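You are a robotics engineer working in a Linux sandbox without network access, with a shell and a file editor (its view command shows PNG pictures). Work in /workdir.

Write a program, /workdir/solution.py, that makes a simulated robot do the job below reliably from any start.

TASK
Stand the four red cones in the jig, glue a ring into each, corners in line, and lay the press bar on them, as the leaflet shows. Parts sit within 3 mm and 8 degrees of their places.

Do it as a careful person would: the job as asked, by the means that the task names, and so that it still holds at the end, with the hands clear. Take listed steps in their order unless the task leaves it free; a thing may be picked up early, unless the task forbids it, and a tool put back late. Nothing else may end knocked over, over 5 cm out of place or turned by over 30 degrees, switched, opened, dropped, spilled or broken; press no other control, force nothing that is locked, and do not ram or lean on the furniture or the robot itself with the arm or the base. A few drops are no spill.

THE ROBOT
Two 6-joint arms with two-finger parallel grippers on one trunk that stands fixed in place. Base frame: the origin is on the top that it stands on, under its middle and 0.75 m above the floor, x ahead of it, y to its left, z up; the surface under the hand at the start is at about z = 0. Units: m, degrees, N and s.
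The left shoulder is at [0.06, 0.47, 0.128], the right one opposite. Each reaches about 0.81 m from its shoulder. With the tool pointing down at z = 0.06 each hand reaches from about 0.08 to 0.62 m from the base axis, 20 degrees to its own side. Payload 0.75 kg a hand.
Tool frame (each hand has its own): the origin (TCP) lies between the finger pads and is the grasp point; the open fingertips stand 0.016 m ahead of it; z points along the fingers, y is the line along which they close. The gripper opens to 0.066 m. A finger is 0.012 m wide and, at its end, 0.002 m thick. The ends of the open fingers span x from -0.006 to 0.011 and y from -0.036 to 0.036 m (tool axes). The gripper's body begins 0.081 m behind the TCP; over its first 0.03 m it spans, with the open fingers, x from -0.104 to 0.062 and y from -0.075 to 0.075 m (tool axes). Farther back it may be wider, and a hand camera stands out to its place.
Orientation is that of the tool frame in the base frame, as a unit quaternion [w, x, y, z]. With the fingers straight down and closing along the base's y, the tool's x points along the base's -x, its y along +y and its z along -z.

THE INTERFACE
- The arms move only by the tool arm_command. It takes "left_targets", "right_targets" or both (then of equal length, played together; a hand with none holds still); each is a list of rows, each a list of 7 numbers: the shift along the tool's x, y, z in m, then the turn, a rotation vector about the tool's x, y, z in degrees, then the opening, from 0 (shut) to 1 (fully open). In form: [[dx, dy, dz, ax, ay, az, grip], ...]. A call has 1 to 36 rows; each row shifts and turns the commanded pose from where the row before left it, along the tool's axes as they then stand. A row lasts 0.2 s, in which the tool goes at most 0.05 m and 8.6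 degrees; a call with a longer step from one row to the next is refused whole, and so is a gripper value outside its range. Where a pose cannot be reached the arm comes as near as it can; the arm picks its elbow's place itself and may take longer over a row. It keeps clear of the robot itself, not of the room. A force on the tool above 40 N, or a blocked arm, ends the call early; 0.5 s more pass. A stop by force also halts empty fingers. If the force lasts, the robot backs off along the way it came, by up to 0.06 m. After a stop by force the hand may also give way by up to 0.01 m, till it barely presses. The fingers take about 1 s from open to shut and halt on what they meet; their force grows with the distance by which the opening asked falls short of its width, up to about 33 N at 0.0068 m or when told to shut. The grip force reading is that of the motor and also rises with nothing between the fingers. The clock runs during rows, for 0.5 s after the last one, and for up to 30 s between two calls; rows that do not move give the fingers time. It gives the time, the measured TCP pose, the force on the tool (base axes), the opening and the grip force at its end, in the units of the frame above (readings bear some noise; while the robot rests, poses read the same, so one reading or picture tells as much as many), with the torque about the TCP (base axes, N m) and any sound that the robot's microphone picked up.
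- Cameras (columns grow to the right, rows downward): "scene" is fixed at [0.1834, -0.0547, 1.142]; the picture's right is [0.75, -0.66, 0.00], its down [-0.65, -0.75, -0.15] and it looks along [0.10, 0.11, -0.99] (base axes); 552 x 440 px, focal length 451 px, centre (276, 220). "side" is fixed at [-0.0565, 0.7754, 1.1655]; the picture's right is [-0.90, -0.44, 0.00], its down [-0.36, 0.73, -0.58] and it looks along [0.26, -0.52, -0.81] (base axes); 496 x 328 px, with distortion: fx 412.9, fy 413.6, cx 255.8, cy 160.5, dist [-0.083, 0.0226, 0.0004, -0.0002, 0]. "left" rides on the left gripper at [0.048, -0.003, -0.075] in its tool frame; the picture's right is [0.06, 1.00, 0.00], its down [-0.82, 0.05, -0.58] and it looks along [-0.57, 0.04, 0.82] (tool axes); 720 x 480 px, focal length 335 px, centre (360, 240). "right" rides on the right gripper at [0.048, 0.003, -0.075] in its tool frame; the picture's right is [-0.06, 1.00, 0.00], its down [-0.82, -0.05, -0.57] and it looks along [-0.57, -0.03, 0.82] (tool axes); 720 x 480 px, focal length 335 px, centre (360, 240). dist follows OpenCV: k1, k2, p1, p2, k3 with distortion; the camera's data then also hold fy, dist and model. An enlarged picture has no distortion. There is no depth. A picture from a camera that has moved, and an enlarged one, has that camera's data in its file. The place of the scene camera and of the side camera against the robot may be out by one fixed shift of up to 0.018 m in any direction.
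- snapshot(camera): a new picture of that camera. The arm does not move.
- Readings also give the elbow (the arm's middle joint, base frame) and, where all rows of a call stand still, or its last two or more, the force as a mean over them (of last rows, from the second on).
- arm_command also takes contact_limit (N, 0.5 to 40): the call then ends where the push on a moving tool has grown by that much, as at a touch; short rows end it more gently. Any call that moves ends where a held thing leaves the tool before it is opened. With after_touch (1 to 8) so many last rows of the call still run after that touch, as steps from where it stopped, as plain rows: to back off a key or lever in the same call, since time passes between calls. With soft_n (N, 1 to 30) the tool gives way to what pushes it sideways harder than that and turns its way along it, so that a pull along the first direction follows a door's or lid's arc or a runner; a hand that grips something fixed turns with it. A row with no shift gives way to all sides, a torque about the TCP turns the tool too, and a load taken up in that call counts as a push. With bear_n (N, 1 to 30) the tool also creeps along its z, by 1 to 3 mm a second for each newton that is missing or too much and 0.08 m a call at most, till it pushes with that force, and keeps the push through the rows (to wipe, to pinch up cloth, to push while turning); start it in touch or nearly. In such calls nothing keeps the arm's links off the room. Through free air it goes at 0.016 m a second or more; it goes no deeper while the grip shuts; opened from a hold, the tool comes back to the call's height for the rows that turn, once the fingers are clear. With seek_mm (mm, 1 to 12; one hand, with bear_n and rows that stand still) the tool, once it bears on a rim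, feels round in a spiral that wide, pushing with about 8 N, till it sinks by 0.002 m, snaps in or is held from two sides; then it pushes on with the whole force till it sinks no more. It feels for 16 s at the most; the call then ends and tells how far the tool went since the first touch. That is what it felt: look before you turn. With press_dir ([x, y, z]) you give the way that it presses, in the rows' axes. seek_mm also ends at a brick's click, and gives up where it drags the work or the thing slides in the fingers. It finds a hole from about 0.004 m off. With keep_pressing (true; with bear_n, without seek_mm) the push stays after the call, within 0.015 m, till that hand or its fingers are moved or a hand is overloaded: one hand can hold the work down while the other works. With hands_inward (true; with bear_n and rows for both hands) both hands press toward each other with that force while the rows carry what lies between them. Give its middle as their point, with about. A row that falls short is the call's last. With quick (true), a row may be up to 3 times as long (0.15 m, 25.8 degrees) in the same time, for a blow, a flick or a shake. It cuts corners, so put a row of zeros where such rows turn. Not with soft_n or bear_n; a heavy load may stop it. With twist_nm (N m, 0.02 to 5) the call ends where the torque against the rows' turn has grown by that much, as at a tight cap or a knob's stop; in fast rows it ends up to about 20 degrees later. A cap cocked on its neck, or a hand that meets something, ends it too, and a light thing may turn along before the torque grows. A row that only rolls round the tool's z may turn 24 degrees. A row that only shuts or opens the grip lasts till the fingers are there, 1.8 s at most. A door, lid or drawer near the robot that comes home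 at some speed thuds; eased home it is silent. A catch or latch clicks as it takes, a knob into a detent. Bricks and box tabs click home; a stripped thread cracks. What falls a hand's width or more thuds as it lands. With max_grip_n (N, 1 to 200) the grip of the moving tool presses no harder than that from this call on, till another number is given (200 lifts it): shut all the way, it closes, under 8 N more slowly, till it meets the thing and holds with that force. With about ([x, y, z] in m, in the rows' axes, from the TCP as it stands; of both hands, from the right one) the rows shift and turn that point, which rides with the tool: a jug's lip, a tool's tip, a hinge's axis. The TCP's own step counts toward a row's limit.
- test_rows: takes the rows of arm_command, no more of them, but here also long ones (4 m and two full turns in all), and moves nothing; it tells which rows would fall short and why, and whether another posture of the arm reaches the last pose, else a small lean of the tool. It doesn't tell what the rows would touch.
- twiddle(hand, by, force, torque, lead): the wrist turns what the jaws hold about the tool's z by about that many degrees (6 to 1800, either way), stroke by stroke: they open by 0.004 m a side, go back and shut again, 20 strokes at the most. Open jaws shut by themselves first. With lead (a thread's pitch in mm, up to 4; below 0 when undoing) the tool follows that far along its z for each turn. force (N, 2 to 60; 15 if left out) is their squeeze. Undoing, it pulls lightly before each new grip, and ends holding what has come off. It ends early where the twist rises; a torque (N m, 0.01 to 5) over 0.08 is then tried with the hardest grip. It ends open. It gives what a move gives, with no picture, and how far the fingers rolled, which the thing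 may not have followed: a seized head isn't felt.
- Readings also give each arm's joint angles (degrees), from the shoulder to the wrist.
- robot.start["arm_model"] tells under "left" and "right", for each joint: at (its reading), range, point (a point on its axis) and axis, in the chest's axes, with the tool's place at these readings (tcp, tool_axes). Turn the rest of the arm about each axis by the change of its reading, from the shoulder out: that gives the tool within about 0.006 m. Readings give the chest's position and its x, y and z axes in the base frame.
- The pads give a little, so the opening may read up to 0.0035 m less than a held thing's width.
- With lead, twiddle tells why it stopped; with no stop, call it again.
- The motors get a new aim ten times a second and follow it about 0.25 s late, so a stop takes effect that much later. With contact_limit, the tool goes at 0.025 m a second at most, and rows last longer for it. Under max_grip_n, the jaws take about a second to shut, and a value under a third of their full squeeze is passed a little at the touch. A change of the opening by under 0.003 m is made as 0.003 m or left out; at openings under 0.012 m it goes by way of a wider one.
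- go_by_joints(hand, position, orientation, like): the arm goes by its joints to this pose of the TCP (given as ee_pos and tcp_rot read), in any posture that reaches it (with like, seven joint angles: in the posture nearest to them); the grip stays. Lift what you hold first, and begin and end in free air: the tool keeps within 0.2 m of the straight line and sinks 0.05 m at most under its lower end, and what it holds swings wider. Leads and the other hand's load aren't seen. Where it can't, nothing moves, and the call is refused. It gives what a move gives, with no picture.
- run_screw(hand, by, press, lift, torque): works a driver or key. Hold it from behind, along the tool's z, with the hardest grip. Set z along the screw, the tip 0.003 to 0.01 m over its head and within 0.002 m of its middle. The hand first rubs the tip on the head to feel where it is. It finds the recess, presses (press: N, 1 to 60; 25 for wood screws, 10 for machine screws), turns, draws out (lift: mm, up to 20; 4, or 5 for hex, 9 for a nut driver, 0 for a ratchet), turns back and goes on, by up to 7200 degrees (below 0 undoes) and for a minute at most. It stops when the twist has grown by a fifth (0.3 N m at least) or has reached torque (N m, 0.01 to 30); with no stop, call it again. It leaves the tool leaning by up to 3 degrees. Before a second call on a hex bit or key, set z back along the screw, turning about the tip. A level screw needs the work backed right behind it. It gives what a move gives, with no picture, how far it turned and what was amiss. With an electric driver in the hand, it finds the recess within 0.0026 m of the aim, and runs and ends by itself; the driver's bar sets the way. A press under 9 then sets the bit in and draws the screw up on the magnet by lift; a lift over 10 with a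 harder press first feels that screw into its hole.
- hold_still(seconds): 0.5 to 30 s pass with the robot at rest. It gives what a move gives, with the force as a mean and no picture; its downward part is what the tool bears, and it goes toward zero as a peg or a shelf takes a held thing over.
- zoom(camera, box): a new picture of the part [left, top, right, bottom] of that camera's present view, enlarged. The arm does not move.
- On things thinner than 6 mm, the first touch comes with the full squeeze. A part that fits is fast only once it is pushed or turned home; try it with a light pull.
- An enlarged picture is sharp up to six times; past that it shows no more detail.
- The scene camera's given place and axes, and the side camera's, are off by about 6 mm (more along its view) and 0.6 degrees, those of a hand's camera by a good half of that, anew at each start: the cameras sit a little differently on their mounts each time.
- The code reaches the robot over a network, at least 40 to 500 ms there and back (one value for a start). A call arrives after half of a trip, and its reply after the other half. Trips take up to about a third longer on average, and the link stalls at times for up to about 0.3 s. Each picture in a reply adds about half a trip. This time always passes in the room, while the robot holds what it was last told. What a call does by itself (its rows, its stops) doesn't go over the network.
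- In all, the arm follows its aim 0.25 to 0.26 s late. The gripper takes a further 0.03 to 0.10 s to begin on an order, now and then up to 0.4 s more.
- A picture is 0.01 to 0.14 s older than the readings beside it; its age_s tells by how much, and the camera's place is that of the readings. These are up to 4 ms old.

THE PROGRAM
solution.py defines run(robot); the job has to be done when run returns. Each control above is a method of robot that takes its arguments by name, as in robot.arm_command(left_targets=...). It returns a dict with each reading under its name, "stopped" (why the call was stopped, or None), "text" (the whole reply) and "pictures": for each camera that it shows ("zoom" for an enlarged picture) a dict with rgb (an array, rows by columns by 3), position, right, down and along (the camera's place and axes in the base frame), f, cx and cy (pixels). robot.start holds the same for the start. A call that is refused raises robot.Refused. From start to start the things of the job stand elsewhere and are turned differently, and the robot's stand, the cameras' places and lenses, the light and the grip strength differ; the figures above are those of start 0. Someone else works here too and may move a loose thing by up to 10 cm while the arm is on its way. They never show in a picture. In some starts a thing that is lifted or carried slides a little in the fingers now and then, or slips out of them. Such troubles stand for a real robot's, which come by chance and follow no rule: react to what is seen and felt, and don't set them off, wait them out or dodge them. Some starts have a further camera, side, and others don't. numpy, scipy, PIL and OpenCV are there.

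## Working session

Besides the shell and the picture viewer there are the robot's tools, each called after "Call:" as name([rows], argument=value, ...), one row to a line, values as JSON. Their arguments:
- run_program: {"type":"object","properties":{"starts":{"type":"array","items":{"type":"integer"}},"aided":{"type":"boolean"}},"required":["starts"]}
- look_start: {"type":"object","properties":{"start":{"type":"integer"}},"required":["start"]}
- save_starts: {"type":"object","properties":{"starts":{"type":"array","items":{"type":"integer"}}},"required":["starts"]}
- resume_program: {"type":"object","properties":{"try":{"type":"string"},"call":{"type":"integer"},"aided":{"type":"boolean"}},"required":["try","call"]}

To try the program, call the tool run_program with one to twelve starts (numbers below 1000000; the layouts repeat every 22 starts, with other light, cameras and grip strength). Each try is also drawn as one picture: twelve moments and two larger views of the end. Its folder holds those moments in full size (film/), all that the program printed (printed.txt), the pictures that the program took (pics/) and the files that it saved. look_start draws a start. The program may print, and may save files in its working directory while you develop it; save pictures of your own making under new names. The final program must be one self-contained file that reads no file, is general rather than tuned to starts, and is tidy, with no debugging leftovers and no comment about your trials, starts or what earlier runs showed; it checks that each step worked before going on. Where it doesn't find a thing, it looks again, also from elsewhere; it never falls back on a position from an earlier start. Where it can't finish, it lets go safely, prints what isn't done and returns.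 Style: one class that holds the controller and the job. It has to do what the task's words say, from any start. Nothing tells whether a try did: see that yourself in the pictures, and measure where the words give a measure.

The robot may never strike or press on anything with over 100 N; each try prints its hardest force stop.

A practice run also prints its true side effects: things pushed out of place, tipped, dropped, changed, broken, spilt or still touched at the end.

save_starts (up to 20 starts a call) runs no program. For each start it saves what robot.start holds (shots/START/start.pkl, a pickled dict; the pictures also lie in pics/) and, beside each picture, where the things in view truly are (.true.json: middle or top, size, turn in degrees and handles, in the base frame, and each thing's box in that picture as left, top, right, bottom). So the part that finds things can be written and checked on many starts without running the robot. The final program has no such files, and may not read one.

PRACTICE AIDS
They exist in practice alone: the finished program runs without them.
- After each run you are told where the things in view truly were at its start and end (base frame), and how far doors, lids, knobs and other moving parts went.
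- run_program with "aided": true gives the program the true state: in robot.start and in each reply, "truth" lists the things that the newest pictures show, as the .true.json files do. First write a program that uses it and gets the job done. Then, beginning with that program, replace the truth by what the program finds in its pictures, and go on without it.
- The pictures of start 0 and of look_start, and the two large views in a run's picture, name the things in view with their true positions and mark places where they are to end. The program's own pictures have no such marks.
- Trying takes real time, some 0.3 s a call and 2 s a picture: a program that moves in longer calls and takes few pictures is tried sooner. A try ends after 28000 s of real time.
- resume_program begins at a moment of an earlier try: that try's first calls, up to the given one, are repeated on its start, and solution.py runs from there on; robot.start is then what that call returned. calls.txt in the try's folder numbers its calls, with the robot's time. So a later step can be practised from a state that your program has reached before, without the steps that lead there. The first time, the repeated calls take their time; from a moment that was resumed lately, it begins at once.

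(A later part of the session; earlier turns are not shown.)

Call:
run_program(starts=[19,20,21,1,11,12,8,15], aided=true)

```text
start 19: the program ran to its end; ended at 633 s after 383 calls; force stops 0; side effects: none; picture: runs/039_start19/film.png
truly, at the start (base frame, m): red cone middle [0.27, 0.284, 0.018], turned 95.0 degrees; cream ring middle [0.1, -0.276, 0.008], turned -127.0 degrees; red cone middle [0.27, 0.396, 0.018], turned 86.0 degrees; cream ring middle [0.113, -0.034, 0.008], turned 179.0 degrees; red cone middle [0.4, 0.286, 0.018], turned 84.0 degrees; cream ring middle [0.571, -0.301, 0.008], turned -8.0 degrees; red cone middle [0.4, 0.394, 0.018], turned 93.0 degrees; cream ring middle [0.414, -0.491, 0.008], turned 25.0 degrees; press bar middle [0.406, -0.03, 0.024], turned -96.0 degrees; gel glue bottle middle [0.363, -0.322, 0.054], turned -107.0 degrees
truly, at the end (base frame, m): red cone middle [0.283, 0.12, 0.067], turned 90.0 degrees; cream ring middle [0.282, -0.08, 0.109], turned -149.0 degrees; red cone middle [0.283, -0.08, 0.067], turned -30.0 degrees; cream ring middle [0.283, 0.12, 0.109], turned 150.0 degrees; red cone middle [0.283, 0.02, 0.067], turned -30.0 degrees; cream ring middle [0.282, -0.181, 0.109], turned 89.0 degrees; red cone middle [0.283, -0.18, 0.067], turned -30.0 degrees; cream ring middle [0.283, 0.02, 0.109], turned 31.0 degrees; press bar middle [0.283, -0.031, 0.142], turned -90.0 degrees; gel glue bottle middle [0.364, -0.322, 0.054], turned -106.0 degrees

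start 20: the program ran to its end; ended at 942 s after 600 calls; force stops 0; side effects: none; picture: runs/039_start20/film.png
truly, at the start (base frame, m): red cone middle [0.27, 0.284, 0.018], turned 95.0 degrees; cream ring middle [0.163, -0.332, 0.008], turned 128.0 degrees; red cone middle [0.27, 0.396, 0.018], turned 86.0 degrees; cream ring middle [0.11, -0.081, 0.008], turned 0.0 degrees; red cone middle [0.4, 0.286, 0.018], turned 84.0 degrees; cream ring middle [0.275, -0.361, 0.008], turned -117.0 degrees; red cone middle [0.4, 0.394, 0.018], turned 93.0 degrees; cream ring middle [0.376, -0.445, 0.008], turned 167.0 degrees; press bar middle [0.388, -0.006, 0.024], turned -86.0 degrees; gel glue bottle middle [0.444, -0.339, 0.054], turned -67.0 degrees
truly, at the end (base frame, m): red cone middle [0.283, 0.12, 0.067], turned 90.0 degrees; cream ring middle [0.283, -0.08, 0.109], turned 30.0 degrees; red cone middle [0.283, -0.08, 0.067], turned -30.0 degrees; cream ring middle [0.283, 0.12, 0.109], turned -31.0 degrees; red cone middle [0.283, 0.02, 0.067], turned -30.0 degrees; cream ring middle [0.283, 0.019, 0.109], turned -149.0 degrees; red cone middle [0.283, -0.18, 0.067], turned -30.0 degrees; cream ring middle [0.284, -0.181, 0.109], turned -149.0 degrees; press bar middle [0.284, -0.03, 0.142], turned -90.0 degrees; gel glue bottle middle [0.444, -0.343, 0.054], turned -68.0 degrees
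Trouble: the glue would be dry before the ring is in
Trouble: the ring 1 slipped out of the fingers
Trouble: the bar doesn't go onto the pins

start 21: the program ran to its end; ended at 589 s after 369 calls; force stops 0; side effects: none; picture: runs/039_start21/film.png
truly, at the start (base frame, m): red cone middle [0.27, 0.234, 0.018], turned 95.0 degrees; cream ring middle [0.193, -0.238, 0.008], turned -85.0 degrees; red cone middle [0.27, 0.346, 0.018], turned 86.0 degrees; cream ring middle [0.298, -0.4, 0.008], turned -38.0 degrees; red cone middle [0.4, 0.236, 0.018], turned 84.0 degrees; cream ring middle [0.169, 0.006, 0.008], turned -128.0 degrees; red cone middle [0.4, 0.344, 0.018], turned 93.0 degrees; cream ring middle [0.198, -0.402, 0.008], turned 180.0 degrees; press bar middle [0.403, -0.068, 0.024], turned -91.0 degrees; gel glue bottle middle [0.483, -0.335, 0.054], turned -94.0 degrees; brown roof middle [0.323, 0.706, 0.05], turned -60.0 degrees
truly, at the end (base frame, m): red cone middle [0.283, 0.07, 0.067], turned 90.0 degrees; cream ring middle [0.283, -0.13, 0.109], turned 151.0 degrees; red cone middle [0.283, -0.13, 0.067], turned -30.0 degrees; cream ring middle [0.283, 0.07, 0.109], turned -30.0 degrees; red cone middle [0.283, -0.03, 0.067], turned -30.0 degrees; cream ring middle [0.283, -0.03, 0.11], turned 150.0 degrees; red cone middle [0.283, -0.23, 0.067], turned 30.0 degrees; cream ring middle [0.283, -0.23, 0.109], turned -150.0 degrees; press bar middle [0.283, -0.081, 0.142], turned -90.0 degrees; brown roof middle [0.323, 0.706, 0.05], turned -60.0 degrees; gel glue bottle middle [0.484, -0.333, 0.054], turned -96.0 degrees

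start 1: the program ran to its end; ended at 582 s after 368 calls; force stops 0; side effects: none; picture: runs/039_start1/film.png
truly, at the start (base frame, m): red cone middle [0.27, 0.234, 0.018], turned 95.0 degrees; cream ring middle [0.316, -0.388, 0.008], turned -51.0 degrees; red cone middle [0.27, 0.346, 0.018], turned 86.0 degrees; cream ring middle [0.214, -0.401, 0.008], turned 120.0 degrees; red cone middle [0.4, 0.236, 0.018], turned 84.0 degrees; cream ring middle [0.147, -0.124, 0.008], turned 174.0 degrees; red cone middle [0.4, 0.344, 0.018], turned 93.0 degrees; cream ring middle [0.514, -0.376, 0.008], turned -126.0 degrees; press bar middle [0.41, -0.066, 0.024], turned -95.0 degrees; gel glue bottle middle [0.389, -0.347, 0.054], turned -95.0 degrees; brown roof middle [0.323, 0.706, 0.05], turned -60.0 degrees; grey battlement middle [0.228, 0.725, 0.029], turned -90.0 degrees
truly, at the end (base frame, m): red cone middle [0.283, 0.07, 0.067], turned 90.0 degrees; cream ring middle [0.283, -0.03, 0.109], turned -30.0 degrees; red cone middle [0.283, -0.03, 0.067], turned -30.0 degrees; cream ring middle [0.283, -0.23, 0.109], turned -150.0 degrees; red cone middle [0.283, -0.13, 0.067], turned -30.0 degrees; cream ring middle [0.283, 0.07, 0.109], turned 150.0 degrees; red cone middle [0.283, -0.23, 0.067], turned 30.0 degrees; cream ring middle [0.283, -0.129, 0.11], turned -90.0 degrees; press bar middle [0.283, -0.08, 0.142], turned -90.0 degrees; gel glue bottle middle [0.392, -0.349, 0.054], turned -105.0 degrees; brown roof middle [0.323, 0.706, 0.05], turned -60.0 degrees; grey battlement middle [0.228, 0.725, 0.029], turned -90.0 degrees

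start 11: the program ran to its end; ended at 615 s after 371 calls; force stops 0; side effects: none; picture: runs/039_start11/film.png
truly, at the start (base frame, m): red cone middle [0.27, 0.284, 0.018], turned 95.0 degrees; cream ring middle [0.175, 0.004, 0.008], turned -75.0 degrees; red cone middle [0.27, 0.396, 0.018], turned 86.0 degrees; cream ring middle [0.283, -0.444, 0.008], turned 128.0 degrees; red cone middle [0.4, 0.286, 0.018], turned 84.0 degrees; cream ring middle [0.434, -0.365, 0.008], turned 8.0 degrees; red cone middle [0.4, 0.394, 0.018], turned 93.0 degrees; cream ring middle [0.228, -0.336, 0.008], turned 105.0 degrees; press bar middle [0.398, -0.008, 0.024], turned -96.0 degrees; gel glue bottle middle [0.356, -0.274, 0.054], turned -108.0 degrees
truly, at the end (base frame, m): red cone middle [0.283, 0.12, 0.067], turned 90.0 degrees; cream ring middle [0.283, 0.12, 0.109], turned -30.0 degrees; red cone middle [0.283, 0.02, 0.067], turned -30.0 degrees; cream ring middle [0.283, -0.08, 0.109], turned 150.0 degrees; red cone middle [0.283, -0.08, 0.067], turned -30.0 degrees; cream ring middle [0.283, 0.021, 0.109], turned -30.0 degrees; red cone middle [0.283, -0.18, 0.067], turned 30.0 degrees; cream ring middle [0.283, -0.18, 0.109], turned 90.0 degrees; press bar middle [0.283, -0.03, 0.141], turned -90.0 degrees; gel glue bottle middle [0.526, -0.455, 0.054], turned -157.0 degrees
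Trouble: the bottle slipped out of the fingers

start 12: the program ran to its end; ended at 549 s after 389 calls; force stops 0; side effects: none; picture: runs/039_start12/film.png
truly, at the start (base frame, m): red cone middle [0.22, 0.234, 0.018], turned 95.0 degrees; cream ring middle [0.082, -0.233, 0.008], turned -175.0 degrees; red cone middle [0.22, 0.346, 0.018], turned 86.0 degrees; cream ring middle [0.213, -0.491, 0.008], turned 170.0 degrees; red cone middle [0.35, 0.236, 0.018], turned 84.0 degrees; cream ring middle [0.322, -0.376, 0.008], turned 120.0 degrees; red cone middle [0.35, 0.344, 0.018], turned 93.0 degrees; cream ring middle [0.433, -0.465, 0.008], turned 38.0 degrees; press bar middle [0.348, -0.058, 0.024], turned -91.0 degrees; brown roof middle [0.273, 0.706, 0.05], turned -60.0 degrees; gel glue bottle middle [0.476, -0.293, 0.054], turned -106.0 degrees; grey battlement middle [0.178, 0.725, 0.029], turned -90.0 degrees
truly, at the end (base frame, m): red cone middle [0.233, 0.07, 0.067], turned 90.0 degrees; cream ring middle [0.233, -0.129, 0.111], turned 151.0 degrees; red cone middle [0.233, -0.03, 0.067], turned -30.0 degrees; cream ring middle [0.213, -0.491, 0.008], turned 170.0 degrees; red cone middle [0.233, -0.13, 0.067], turned -30.0 degrees; cream ring middle [0.233, -0.03, 0.109], turned 150.0 degrees; red cone middle [0.233, -0.23, 0.067], turned 30.0 degrees; cream ring middle [0.233, 0.07, 0.109], turned 90.0 degrees; press bar middle [0.348, -0.058, 0.024], turned -91.0 degrees; brown roof middle [0.273, 0.706, 0.05], turned -60.0 degrees
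Trouble: the bottle slipped out of the fingers
Trouble: neither hand has a way to take a bottle
Trouble: neither hand has a way to take a bottle
Trouble: neither hand has a way to take a bottle
Trouble: neither hand has a way to take a bottle
Trouble: neither hand has a way to take a bottle
Trouble: neither hand has a way to take a bottle
Trouble: neither hand has a way to take a bottle
Trouble: neither hand has a way to take a bottle
Trouble: neither hand has a way to take a bottle
Trouble: neither hand has a way to take a bottle
Trouble: neither hand has a way to take a bottle
Trouble: neither hand has a way to take a bottle
Trouble: neither hand has a way to take a bottle
Not done: stand the glue bottle in its place
Not done: glue a ring into cone 1
Not done: lay the press bar on the rings

start 8: the program ran to its end; ended at 632 s after 372 calls; force stops 0; side effects: none; picture: runs/039_start8/film.png
truly, at the start (base frame, m): red cone middle [0.27, 0.284, 0.018], turned 95.0 degrees; cream ring middle [0.05, -0.282, 0.008], turned 156.0 degrees; red cone middle [0.27, 0.396, 0.018], turned 86.0 degrees; cream ring middle [0.186, -0.378, 0.008], turned 74.0 degrees; red cone middle [0.4, 0.286, 0.018], turned 84.0 degrees; cream ring middle [0.083, -0.131, 0.008], turned 151.0 degrees; red cone middle [0.4, 0.394, 0.018], turned 93.0 degrees; cream ring middle [0.522, -0.343, 0.008], turned 0.0 degrees; press bar middle [0.409, -0.02, 0.024], turned -99.0 degrees; gel glue bottle middle [0.364, -0.342, 0.054], turned -78.0 degrees; brown roof middle [0.323, 0.756, 0.05], turned -60.0 degrees
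truly, at the end (base frame, m): red cone middle [0.283, 0.12, 0.067], turned 90.0 degrees; cream ring middle [0.284, -0.08, 0.109], turned 30.0 degrees; red cone middle [0.283, -0.08, 0.067], turned -30.0 degrees; cream ring middle [0.283, -0.18, 0.109], turned 150.0 degrees; red cone middle [0.283, 0.02, 0.067], turned -30.0 degrees; cream ring middle [0.283, 0.02, 0.109], turned -150.0 degrees; red cone middle [0.283, -0.18, 0.067], turned -30.0 degrees; cream ring middle [0.282, 0.12, 0.109], turned 29.0 degrees; press bar middle [0.283, -0.031, 0.141], turned -90.0 degrees; gel glue bottle middle [0.366, -0.342, 0.054], turned -89.0 degrees

start 15: the program ran to its end; ended at 591 s after 387 calls; force stops 0; side effects: none; picture: runs/039_start15/film.png
truly, at the start (base frame, m): red cone middle [0.22, 0.334, 0.018], turned 95.0 degrees; cream ring middle [0.216, -0.335, 0.008], turned -80.0 degrees; red cone middle [0.22, 0.446, 0.018], turned 86.0 degrees; cream ring middle [0.02, -0.318, 0.008], turned -59.0 degrees; red cone middle [0.35, 0.336, 0.018], turned 84.0 degrees; cream ring middle [0.125, -0.12, 0.008], turned -112.0 degrees; red cone middle [0.35, 0.444, 0.018], turned 93.0 degrees; cream ring middle [0.41, -0.443, 0.008], turned -89.0 degrees; press bar middle [0.359, 0.036, 0.024], turned -91.0 degrees; gel glue bottle middle [0.372, -0.248, 0.054], turned -70.0 degrees
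truly, at the end (base frame, m): red cone middle [0.233, 0.17, 0.067], turned 90.0 degrees; cream ring middle [0.233, -0.03, 0.109], turned -151.0 degrees; red cone middle [0.233, -0.03, 0.067], turned -30.0 degrees; cream ring middle [0.234, -0.13, 0.109], turned 90.0 degrees; red cone middle [0.233, 0.07, 0.067], turned -30.0 degrees; cream ring middle [0.232, 0.169, 0.109], turned -150.0 degrees; red cone middle [0.233, -0.13, 0.067], turned -30.0 degrees; cream ring middle [0.233, 0.07, 0.109], turned -90.0 degrees; press bar middle [0.234, 0.021, 0.141], turned -90.0 degrees; gel glue bottle middle [0.374, -0.251, 0.054], turned -68.0 degrees
Trouble: the nozzle can't be brought to the seat
```

```bash
cd /workdir; for s in 19 20 21 1 11 12 8 15; do echo "== $s"; ./lg 039_start$s 150 | grep -e AGE -e GLUE -e TROUBLE -e FORGET -e END | awk '{printf "%s; ", $0} END {print ""}' | sed -e 's/ needed / n/g' -e 's/ pic [0-9]*//g' -e 's/\[[0-9]* [0-9]*s\] \(AGE\|GLUE\)/\1/g' | cut -c1-1100; done
```

```text
== 19
GLUE 3 area 416; AGE s3 37.2 n8; AGE s3 46.9 n0; GLUE 2 area 468; AGE s2 32.1 n8; AGE s2 41.5 n0; GLUE 1 area 586; AGE s1 31.9 n8; AGE s1 43.1 n0; GLUE 0 area 694; AGE s0 34.7 n8; AGE s0 45.0 n0; [383 633s] END cpu 101.828437367; 
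== 20
GLUE 3 area 530; AGE s3 45.5 n8; [181 278s] !! TROUBLE the glue would be dry before the ring is in; GLUE 3 area 565; AGE s3 39.8 n8; AGE s3 50.3 n0; GLUE 2 area 790; AGE s2 29.9 n8; [285 476s] FORGET ring 1; [285 476s] !! TROUBLE the ring 1 slipped out of the fingers; GLUE 2 area 821; AGE s2 32.0 n8; AGE s2 41.0 n0; GLUE 1 area 549; AGE s1 34.0 n8; AGE s1 45.1 n0; GLUE 0 area 647; AGE s0 37.7 n8; AGE s0 46.6 n0; [551 870s] !! TROUBLE the bar doesn't go onto the pins; [600 942s] END cpu 132.334490303; 
== 21
GLUE 3 area 465; AGE s3 29.7 n8; AGE s3 39.0 n0; GLUE 2 area 658; AGE s2 37.7 n8; AGE s2 46.6 n0; GLUE 1 area 639; AGE s1 36.6 n8; AGE s1 48.1 n0; GLUE 0 area 570; [315 519s] FORGET ring 2; AGE s0 43.7 n8; AGE s0 52.4 n0; [369 589s] END cpu 87.681338406; 
== 1
GLUE 3 area 544; AGE s3 35.5 n8; AGE s3 44.6 n0; GLUE 2 area 606; AGE s2 28.2 n8; AGE s2 36.2 n0; GLUE 1 area 695; AGE s1 30.6 n8; AGE s1 38.4 n0; GLUE 0 area 566; AGE s0 31.1 n8; AGE s0 40.0 n0; [368 582s] END cpu 100.539532491; 
== 11
GLUE 3 area 392; AGE s3 36.3 n8; AGE s3 44.5 n0; GLUE 2 area 526; AGE s2 30.1 n8; AGE s2 39.0 n0; GLUE 1 area 735; AGE s1 34.5 n8; AGE s1 44.9 n0; [282 479s] FORGET bottle; [282 479s] !! TROUBLE the bottle slipped out of the fingers; GLUE 0 area 866; AGE s0 28.6 n8; AGE s0 36.2 n0; [371 615s] END cpu 119.595182785; 
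== 12
GLUE 3 area 588; AGE s3 26.3 n8; AGE s3 35.8 n0; GLUE 2 area 703; AGE s2 31.0 n8; AGE s2 39.1 n0; GLUE 1 area 694; AGE s1 33.7 n8; AGE s1 42.3 n0; [313 489s] FORGET bottle; [313 489s] !! TROUBLE the bottle slipped out of the fingers; [339 517s] !! TROUBLE neither hand has a way to take a bottle; [343 519s] !! TROUBLE neither hand has a way to take a bottle; [347 521s] !! TROUBLE neither hand has a way to take a bottle; [351 523s] !! TROUBLE neither hand has a way to take a bottle; [355 526s] !! TROUBLE neither hand has a way to take a bottle; [359 528s] !! TROUBLE neither hand has a way to take a bottle; [363 530s] !! TROUBLE neither hand has a way to take a bottle; [367 533s] !! TROUBLE neither hand has a way to take a bottle; [371 535s] !! TROUBLE neither hand has a way to take a bottle; [375 538s] !! TROUBLE neither hand has a way to take a bottle; [379 540s] !! TROUBLE neither hand has a way to take a bottle; [383 542s] !! TROUBLE neither hand has a way to take a bottle; [387 545s] !! TROUBLE neither hand has a way to take a bottle; [389 549s] END cpu 106.379500507; 
== 8
GLUE 3 area 339; AGE s3 31.4 n8; AGE s3 44.0 n0; GLUE 2 area 421; AGE s2 39.9 n8; AGE s2 48.9 n0; GLUE 1 area 619; AGE s1 32.9 n8; AGE s1 44.9 n0; GLUE 0 area 650; AGE s0 31.8 n8; AGE s0 43.5 n0; [372 632s] END cpu 96.500602617; 
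== 15
[138 178s] !! TROUBLE the nozzle can't be brought to the seat; GLUE 3 area 483; AGE s3 36.7 n8; AGE s3 44.9 n0; GLUE 2 area 539; AGE s2 25.5 n8; AGE s2 34.7 n0; GLUE 1 area 666; AGE s1 35.8 n8; AGE s1 44.5 n0; GLUE 0 area 646; AGE s0 32.0 n8; AGE s0 43.8 n0; [387 591s] END cpu 98.21879842; 
```

```bash
cd /workdir && ./lg 039_start19 135 | awk '/== glue_ring \[2\]/,/== glue_ring \[1\]/' | grep -v -e offsets -e ' AT ' | sed -e 's/ e \[.*w / w /' -e 's/ d \[.*//' 
```

```text
[178 288s] == glue_ring [2]
[178 288s] == pick ['bottle']
[178 288s] bead r s2 c143 az180 t35 h-0 cpu 0.6
[178 288s] bead r s2 c90 az180 t25 h-0 cpu 0.5
[178 288s] bead r s2 c231 az180 t55 h-0 cpu 0.7
[178 288s] bead r s2 c90 az180 t25 h-0 cpu 0.5
[178 288s] bead r s2 c143 az180 t35 h-0 cpu 0.6
[178 288s] bead r s2 c231 az180 t55 h-0 cpu 0.7
[178 288s] grasp right bottle [372.13 -325.28 0.] head 66 slant 68 cpu 4.1
[178 288s] route 35 gap 41 cpu 0.0
[179 299s] l q [1. -23. 82. -1. 111. 1.] dq [58.1 -34.9 0.5 -1.6 25.3 -31.1] e [1.38 -0.83 0.06 -1.43 -0.51 1.04] flip [1 0 1 -1 0 0] m
[179 299s] route 85 gap 46 cpu 0.0
[180 304s] r q [-23. 7. 147. 80. 70. -151.] dq [-22.9 28.6 65.1 80.2 -42.3 -151.9] e [0.62 0.33 -0.06 -0.11 -0.21 0.51] flip [-1 1 1 1 
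[181 304s] fit right jig sh 0.76 n 118 odd 1
[181 304s] fit right bottle sh 0.88 n 113 odd 2
[182 306s] r q [-14. 10. 147. 90. 66. -155.] dq [9.9 3.5 -0.3 10.7 -4.6 -4.2] e [-0.6 0.06 0.31 -0.27 0.16 -0.2] flip [1 0 -1 0 0 0] mm
[183 306s] fit right bottle sh 0.85 n 135 odd 0
[184 308s] r q [-6. 14. 145. 97. 63. -158.] dq [7.5 3.8 -2.2 7. -2.3 -2.1] e [0.02 0.25 -0.14 0.15 -0.33 -0.11] flip [0 0 0 0 0 0] mm [
[185 309s] r q [-6. 14. 145. 97. 63. -157.] dq [-0.1 -0.2 0.1 -0.2 0.4 0.1] e [0.15 -0.43 -0.17 -0.05 0.03 0.16] flip [-1 -1 1 -1 1 1] 
[186 309s] fit right bottle sh 0.78 n 150 odd 0
[187 310s] r q [-6. 15. 145. 97. 64. -158.] dq [-0.2 0.6 0.3 0.5 -0. -0.5] e [-0.11 0.32 -0.13 -0.28 0.46 -0.29] flip [0 1 0 1 0 -1] mm
[188 310s] fit right bottle sh 0.78 n 153 odd 1
[189 314s] grip right 0 {'max_grip_n': 19} 0.0203 18.7
[190 315s] r q [-6. 8. 145. 95. 63. -150.] dq [0. -7.1 -0.2 -3.7 -0.8 8.2] e [-0.02 0.01 0.27 0.11 0.05 -0.2] flip [0 -1 -1 -1 -1 1] mm
[191 315s] fit right bottle sh 0.86 n 130 odd 2
[191 315s] CHECKPOINT 191_pick call 191
[191 315s] == lay_bead ['right', 2]
[191 315s] bead r s2 c85 az180 t25 h-0 cpu 0.5
[191 315s] route 118 gap 22 cpu 0.4
[192 324s] r q [87. 35. 81. -88. 86. -65.] dq [93.5 26.5 -64. -182.3 22.5 85.8] e [-0.02 0.53 0.03 -0.57 0.28 -0.26] flip [1 1 1 0 0 0]
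[193 324s] fit right bottle sh 0.76 n 117 odd 0
[194 324s] fit scene jig sh 0.90 n 127 odd 0
[194 324s] fit scene cone 2 sh 0.95 n 62 odd 0
[194 324s] fit scene cone 3 sh 1.00 n 66 odd 2
[194 324s] fit scene cone 4 sh 0.94 n 32 odd 0
[195 327s] r q [83. 41. 73. -89. 81. -67.] dq [-4.4 5.8 -8.6 -0.6 -4.5 -1.9] e [-0.2 0.32 0.02 -0.07 -0.11 -0.08] flip [-1 0 -1 0 0 -1]
[196 328s] r q [83. 41. 73. -89. 81. -66.] dq [0.2 -0.3 -0. 0.1 0.1 0.1] e [-0.04 0.23 0. -0.08 0.23 0.47] flip [1 -1 0 1 1 1] mm [0.5 
[197 329s] r q [83. 41. 73. -89. 81. -67.] dq [0. -0.2 -0. 0.1 -0.2 -0.5] e [-0.03 0.16 0.03 -0.1 -0.44 0.1] flip [0 0 0 0 -1 -1] mm [0
[198 330s] r q [83. 40. 73. -89. 81. -67.] dq [0. -0.2 -0. 0.1 0.4 -0.1] e [-0.03 -0.33 0.12 0.08 -0.33 0.15] flip [0 0 0 0 1 0] mm [0.
[199 331s] r q [83. 40. 73. -89. 82. -67.] dq [0. 0.3 -0.1 -0.1 0.3 -0.2] e [-0.01 -0.06 -0.1 -0.11 0.48 -0.07] flip [0 1 0 -1 0 0] mm 
[200 331s] fit right bottle sh 0.74 n 115 odd 0
[201 331s] fit scene jig sh 0.94 n 118 odd 0
[201 331s] fit scene cone 2 sh 0.93 n 43 odd 0
[201 331s] fit scene cone 3 sh 1.00 n 53 odd 0
[201 331s] fit scene cone 4 sh 1.00 n 39 odd 0
[202 333s] r q [83. 42. 73. -89. 81. -65.] dq [0. 1.2 0.7 -0.2 -0.5 1.9] e [0.02 0.04 -0.09 0.16 0.09 -0.22] flip [0 0 1 0 -1 1] mm [-0
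[203 337s] r q [87. 37. 82. -88. 85. -60.] dq [4.5 -4.8 9.3 1.4 3.8 4.8] e [-0.79 0.19 -0.21 -0.17 -0.07 -0.01] flip [0 -1 0 0 0 0] mm 
[204 341s] r q [82. 33. 89. -91. 80. -58.] dq [-4.6 -3.6 6.6 -3. -4.6 2.9] e [0.18 -0.21 0.48 -0.13 -0. -0.12] flip [-1 1 -1 0 0 -1] mm
[205 342s] r q [82. 30. 88. -90. 80. -63.] dq [-0. -3.4 -1.7 0.9 -0. -5.1] e [-0.1 0.33 0.3 0.16 -0. -0.04] flip [0 -1 0 1 0 0] mm [0.7
[205 342s] rest bottle c101 [-0. 0. 0. 0. 0. -0.] turned [-1. -1. -0. 2. -0. -1.] cpu 0.1
[205 342s] route 124 gap 13 cpu 0.4
[206 351s] r q [-7. 8. 144. 94. 65. -151.] dq [-89.1 -20.9 56.6 184. -15.2 -88.9] e [0.24 -1.24 -0.67 -0.02 -0.15 0.61] flip [0 1 1 0 0
[207 351s] fit right jig sh 0.70 n 166 odd 1
[207 351s] fit right bottle sh 0.78 n 121 odd 2
[207 351s] rest bottle c90 [0. -0. 0. 0. 0. 0.] turned [-1. -1. -1. 1. -0. -0.] cpu 0.1
[208 351s] fit scene cone 4 sh 1.00 n 66 odd 1
[208 351s] GLUE 2 area 468 pic 208
[208 351s] == set_down ['right']
[209 354s] r q [-7. 16. 145. 97. 66. -160.] dq [-0.1 8. 0.7 3.1 0.3 -8.8] e [-0.08 -0.34 0.01 0.05 0.32 0.27] flip [0 0 0 0 1 0] mm [0.
[210 355s] r q [-7. 16. 145. 98. 66. -160.] dq [0.1 0.4 -0. -0. -0.3 -0.3] e [-0.01 0.05 -0.02 0.4 0.68 -0.53] flip [1 0 0 0 -1 0] mm [
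[211 357s] grip right 0.066 {} 0.0661 0.1
[212 360s] r q [-18. 18. 133. 70. 77. -151.] dq [-11.4 1.2 -11.4 -27. 11.9 9.2] e [0.25 0.26 0.1 -0.14 -1.22 0.31] flip [-1 0 -1 -1 1 1
[212 360s] == pick ['ring']
[212 360s] grasp right ring 3 [422.38 -491.89 -0.] head 86 slant 15 cpu 1.1
[212 360s] route 35 gap 21 cpu 0.0
[213 364s] r q [-15. 7. 108. 16. 69. -107.] dq [3.7 -10.8 -25.5 -54.4 -7.9 44.9] e [-0.34 0.15 0.45 0.48 0.29 -0.63] flip [1 -1 0 0 -1 
[214 364s] fit right jig sh 0.82 n 113 odd 0
[214 364s] fit right ring 3 sh 0.97 n 94 odd 2
[215 366s] r q [-13. 10. 112. 17. 61. -107.] dq [2.1 3.2 4.2 0.5 -8.1 -0.1] e [-0.03 0.19 -0.67 -0.1 0.2 0.04] flip [0 1 1 1 0 0] mm [3
[216 366s] fit right ring 3 sh 0.92 n 114 odd 0
[217 368s] r q [-11. 13. 115. 18. 55. -107.] dq [1.3 3.1 3. 1.4 -5.9 -0.9] e [0.21 -0.35 0.25 -0.38 -0.28 0.27] flip [0 0 0 0 0 -1] mm 
[218 368s] fit right ring 3 sh 0.92 n 139 odd 0
[219 370s] grip right 0 {'max_grip_n': 12} 0.0571 9.0
[220 371s] r q [-11. 10. 113. 17. 60. -106.] dq [0. -3.4 -2. -1. 5.2 1.9] e [0.02 0.15 -0.15 -0.06 0.21 0.09] flip [0 -1 -1 -1 1 1] mm 
[221 371s] fit right ring 3 sh 0.95 n 129 odd 2
[221 371s] CHECKPOINT 221_pick call 221
[221 371s] AGE s2 32.1 needed 8
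[221 371s] route 54 gap 27 cpu 0.0
[222 376s] r q [63. 30. 59. 6. 78. -29.] dq [73.7 18.8 -52.6 -9.7 17.3 77.1] e [0.04 1.14 -0.86 -0.89 0.51 -0.12] flip [-1 0 1 1 -1 -1]
[223 376s] fit right cone 2 sh 0.67 n 34 odd 3
[223 376s] fit right cone 4 sh 0.94 n 65 odd 1
[223 376s] fit right ring 3 sh 0.90 n 125 odd 35
[224 378s] r q [63. 32. 59. 5. 79. -27.] dq [0.4 2.5 -1.5 -1.1 1.3 1.1] e [-0.24 -0.66 0.63 0.09 -0.39 -0.03] flip [1 1 -1 -1 1 1] mm [
[225 378s] fit right jig sh 0.96 n 69 odd 5
[225 378s] MISS right camera cone 2
[225 378s] fit right cone 4 sh 0.92 n 70 odd 8
[225 378s] fit right ring 3 sh 0.94 n 131 odd 0
[226 381s] r q [63. 33. 60. 5. 78. -27.] dq [0.2 1.2 0.8 -0.2 -1.1 -0.2] e [-0.01 -0.18 0.23 -0.11 -0.36 0.23] flip [0 0 1 0 -1 -1] mm 
[226 381s] AGE s2 41.5 needed 0
[227 382s] grip right 0.066 {} 0.0658 0.2
[228 384s] r q [63. 32. 53. 5. 87. -27.] dq [-0.6 -2.1 -6.8 -0. 8.9 0.3] e [0.12 0.58 0.01 0.05 0.25 -0.27] flip [-1 -1 -1 0 1 1] mm [-
[229 384s] fit right jig sh 0.81 n 109 odd 1
[229 384s] fit right cone 4 sh 0.94 n 102 odd 1
[229 384s] fit right cone 2 sh 0.82 n 68 odd 5
[229 384s] fit right ring 4 sh 0.64 n 39 odd 2
[229 384s] fit right ring 3 sh 0.93 n 108 odd 1
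[229 384s] SEAT ring 3 2 [0.4 -0.2 0.8 -0.3 0.1 1.4] True
[229 384s] CHECKPOINT 229_glue_ring call 229
[230 384s] fit scene bar sh 0.98 n 100 odd 0
[230 384s] fit scene ring 1 sh 0.82 n 28 odd 0
[231 384s] fit scene bottle sh 0.97 n 39 odd 0
[231 384s] == glue_ring [1]
```

```bash
cd /workdir && ./lg 039_start12 175 | awk '/^\[30[0-9] /,/^\[343 /' | grep -v -e offsets | sed -e 's/ e \[.*w / w /' | head -90
```

```text
[300 456s] r q [4. 18. 127. 109. 50. -143.] dq [0. -5.2 -0.2 -4.2 -2. 6.6] w 23.2
[300 456s] AT bottle [248.57 -65.55 20.26] rot [0.26 0.03 -168.67] miss 2.5 F [0.8, -0.3, -4.2]
[301 456s] fit right bottle sh 0.82 n 140 odd 0 d [-0.2 0.3 0.7 -0.5 0.4 0.3] local [-123.9 -48.8 82.3 43.4 -0.1 19.5] truth err [6.69 1.9 -0.38] yaw -160.0 tilt 0 
[301 456s] CHECKPOINT 301_pick call 301
[301 456s] == lay_bead ['right', 0]
[301 456s] bead r s0 c210 az180 t25 h-0 cpu 0.8
[301 456s] route 118 gap 6 cpu 0.7
[303 467s] r q [95. -3. 142. -84. 93. -41.] dq [92. -20.7 15. -193. 42.1 102.8] w 23.0
[304 467s] fit right bottle sh 0.86 n 146 odd 2 d [-0.2 0.7 0.4 -0.2 0. -0.1] local [-124.7 -48.3 81.6 43.4 -0.3 19.7] truth err [3.81 1.97 -0.4] yaw -143.0 tilt 156 
[305 467s] fit scene jig sh 0.91 n 163 odd 1 d [0. -0. 0. 0. -0. 0.] local 
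[305 467s] fit scene cone 3 sh 0.93 n 63 odd 0 d [-0. -0. -0. -0. -0. -0.1] local [-0. -0.1 -120.1 -0.2 -50.5 116.9] truth err [3.11 1.29 0.37] yaw -30.0 tilt 0 
[305 467s] fit scene bottle sh 0.74 n 43 odd 2 d [0.2 0. 0.1 2.6 0.4 1.6] local [-124.7 -48.3 81.6 43.4 -0.1 18.1] truth err [2.24 0.46 -0.88] yaw -143.0 tilt 156 
[306 470s] r q [86. 4. 138. -92. 86. -37.] dq [-9.3 7.2 -3.9 -8.7 -6.6 4.3] w 23.0
[306 470s] AT bottle [13.49 21.9 8.35] rot [57.1 -145.39 -12.47] miss 1.2 F [-0.9, -4.3, 0.6]
[307 470s] fit right bottle sh 0.86 n 146 odd 0 d [-0.1 0.1 0.2 -0.1 -0.1 -0.1] local [-125. -48.1 81.6 43.4 -0.2 18.2] truth err [1.28 1.24 -1.32] yaw -142.0 tilt 157 
[308 470s] fit scene jig sh 0.86 n 140 odd 2 d [0. 0. -0. -0.1 -0. 0.1] local 
[308 470s] fit scene cone 1 sh 1.00 n 50 odd 0 d [-0. -0. 0. -0. 0. -0.] local [-0.1 -0.5 -120.4 0.1 50.3 116.6] truth err [2.59 1.94 0.14] yaw -30.0 tilt 0 
[308 470s] fit scene cone 3 sh 0.80 n 35 odd 0 d [-0. 0. -0. 0. -0. -0.] local [-0.1 -0.1 -120.1 -0.2 -50.5 116.9] truth err [3.07 1.39 0.36] yaw -30.0 tilt 0 
[308 470s] fit scene bottle sh 0.79 n 50 odd 0 d [-0. -0. 0. -0.1 -0.1 -0.2] local [-125. -48.1 81.6 43.5 -0.2 18.3] truth err [1.49 1.28 -1.25] yaw -142.0 tilt 157 
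[309 472s] r q [86. 7. 139. -93. 86. -34.] dq [0.1 2.5 0.6 -0.5 0.1 3.4] w 22.6
[309 472s] AT bottle [14.38 23.73 -4.54] rot [57.46 -145.36 -12.35] miss 1.6 F [0.3, -1.3, 4.3]
[310 475s] r q [96. 3. 144. -86. 91. -32.] dq [9.8 -3.1 4.8 8.3 5.4 2.] w 22.4
[310 475s] AT bottle [-27.6 1.46 -4.48] rot [58.07 -145.38 -13.02] miss 2.2 F [1.3, 4.6, -3.0]
[311 479s] r q [85. -0. 149. -95. 85. -30.] dq [-10.6 -3.4 5. -8.6 -5.6 1.2] w 22.4
[311 479s] AT bottle [14.03 -22.14 -4.31] rot [58.31 -145.08 -12.64] miss 3.6 F [-2.7, -1.6, 1.0]
[312 480s] r q [85. -8. 147. -94. 84. -40.] dq [-0. -7.7 -1.9 0.8 -0.7 -9.6] w 22.4
[312 480s] AT bottle [14.41 -22.52 31.87] rot [58.97 -145.04 -12.78] miss 1.7 F [0.1, -0.2, -4.1]
[312 480s] rest bottle c97 [0. 0. -0. -0. -0. 0.] turned [1. 1. 1. -0. 0. 2.] cpu 0.1
[312 480s] route 124 gap 10 cpu 1.4
 STOP stopped in row 33 (right hand): the held thing left the tool; the commanded pose is now the measured one | time_s: 488.7 / left_ee_pos: [0.2901, 0.4579, 0.3827] / left_t
[313 489s] FORGET bottle
[313 489s] !! TROUBLE the bottle slipped out of the fingers
[313 489s] == recover []
[315 492s] grip right 0.066 {} 0.0659 0.1
[316 494s] r q [-13. -17. 117. 78. 27. -122.] dq [-4.6 -9.6 6.7 -5.2 4.9 4.8] w 65.9
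[316 494s] route 70 gap 60 cpu 0.0
[317 498s] r q [0. -23. 82. -2. 112. 2.] dq [12.5 -4.7 -35. -77.7 84.6 122.4] w 65.9
[317 498s] CHECKPOINT 317_recover call 317
[318 498s] fit scene jig sh 0.78 n 114 odd 0 d [-0. 0. -0. -0. -0. 0.] local 
[318 498s] fit scene bar sh 0.89 n 114 odd 0 d [0. -0. 0. 0.1 0. 0.] local truth err [4.06 3.51 0.04] yaw -91.0 tilt 0 
[318 498s] MISS scene camera ring 3
[319 498s] fit scene ring 3 sh 0.99 n 85 odd 0 d [0. 0. -0. 0. -0. -0.] local truth err [7.27 0.54 -0.] yaw 170.0 tilt 0 
[320 498s] fit scene jig sh 0.79 n 116 odd 0 d [-0. 0. -0. -0. -0. 0.] local 
[320 498s] fit scene bar sh 0.88 n 112 odd 0 d [0. -0. -0. -0. 0. 0.] local truth err [4.05 3.54 0.04] yaw -91.0 tilt 0 
[320 498s] MISS scene camera ring 3
[321 498s] fit scene ring 3 sh 0.99 n 85 odd 0 d [0. 0. 0. 0. -0. -0.] local truth err [7.27 0.54 -0.] yaw 170.0 tilt 0 
[321 498s] route 25 gap 60 cpu 0.0
[322 502s] r q [37. -5. 93. 0. 107. 2.] dq [36.9 16.8 11.7 2.2 -5.4 0.4] w 65.9
[323 502s] fit right jig sh 0.91 n 116 odd 0 d [0. 0. 0. -0.8 0.6 0.1] local 
[324 502s] fit scene jig sh 0.77 n 113 odd 0 d [-0. 0. -0. -0. -0. 0.] local 
[324 502s] fit scene bar sh 0.83 n 88 odd 0 d [0. -0. 0. 0.1 -0. 0.] local truth err [4.1 3.55 0.04] yaw -91.0 tilt 0 
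[325 502s] route 25 gap 60 cpu 0.0
[326 504s] r q [0. -23. 83. 0. 112. 0.] dq [-37. -17.3 -11.1 -0.4 4.9 -2.2] w 65.9
[326 504s] route 25 gap 60 cpu 0.0
[327 507s] l q [-35. -2. 89. 0. 107. -1.] dq [-34.6 20.6 7.4 0.2 -4. -0.9] w 65.7
[328 507s] fit left jig sh 0.67 n 86 odd 1 d [0.4 -0.2 -0. 0.8 2.8 -3.1] local 
[329 507s] fit scene jig sh 0.79 n 115 odd 0 d [-0. 0. -0. -0. -0. 0.] local 
[329 507s] fit scene bar sh 0.89 n 114 odd 0 d [0. -0. -0.1 -0. -0. -0.] local truth err [4.06 3.56 0.04] yaw -91.0 tilt 0 
[329 507s] MISS scene camera ring 3
[330 507s] fit scene ring 3 sh 0.98 n 84 odd 0 d [0. 0. -0. -0. 0. -0.] local truth err [7.24 0.6 -0.] yaw 170.0 tilt 0 
[330 507s] route 25 gap 60 cpu 0.0
[331 511s] l q [-0. -23. 83. -0. 112. 0.] dq [35.1 -19.8 -7.4 -0.3 4.5 0.9] w 65.7
[331 511s] route 20 gap 60 cpu 0.0
[332 513s] r q [-0. 3. 89. 0. 103. -0.] dq [-0.2 25.8 7.2 -0. -9. -0.2] w 65.9
[334 513s] spot right bottle 0.055 [566. -624.] 0.51 50 m 0.17
[335 513s] spot right bottle 0.011 [606. -656.] 0.75 61 m 0.27
[335 513s] fit right bottle sh 0.75 n 61 odd 2 d [0.5 -2. -0.1 6.3 -2. 23.9] local truth err [19.54 0.65 1.23] yaw -127.0 tilt 91 
[336 513s] fit scene jig sh 0.79 n 116 odd 0 d [-0. 0. -0. -0. -0. 0.] local 
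[336 513s] fit scene bar sh 0.91 n 116 odd 0 d [0. -0. 0. 0. 0. 0.] local truth err [4.14 3.61 0.04] yaw -91.0 tilt 0 
[336 513s] MISS scene camera ring 3
[337 513s] fit scene ring 3 sh 0.90 n 62 odd 0 d [0. 0. 0. 0. -0. -0.] local truth err [7.28 0.63 -0.] yaw 170.0 tilt 0 
[338 513s] route 20 gap 60 cpu 0.0
[339 517s] r q [0. -23. 83. -0. 112. 0.] dq [0.5 -25.3 -7.4 -0.4 9. 0.3] w 65.9
[339 517s] == stand_bottle []
[339 517s] == pick ['bottle']
[339 517s] !! TROUBLE neither hand has a way to take a bottle
[339 517s] == recover []
[340 519s] CHECKPOINT 340_recover call 340
[341 519s] fit scene jig sh 0.79 n 116 odd 0 d [-0. 0. -0. -0. -0. 0.] local 
[341 519s] fit scene bar sh 0.87 n 111 odd 0 d [0. -0. 0. -0.1 0.1 0.] local truth err [4.09 3.71 0.04] yaw -91.0 tilt 0 
[341 519s] MISS scene camera ring 3
[342 519s] fit scene ring 3 sh 0.97 n 83 odd 0 d [0. 0. -0. 0. 0. -0.] local truth err [7.29 0.63 -0.] yaw 170.0 tilt 0 
[343 519s] == stand_bottle []
```

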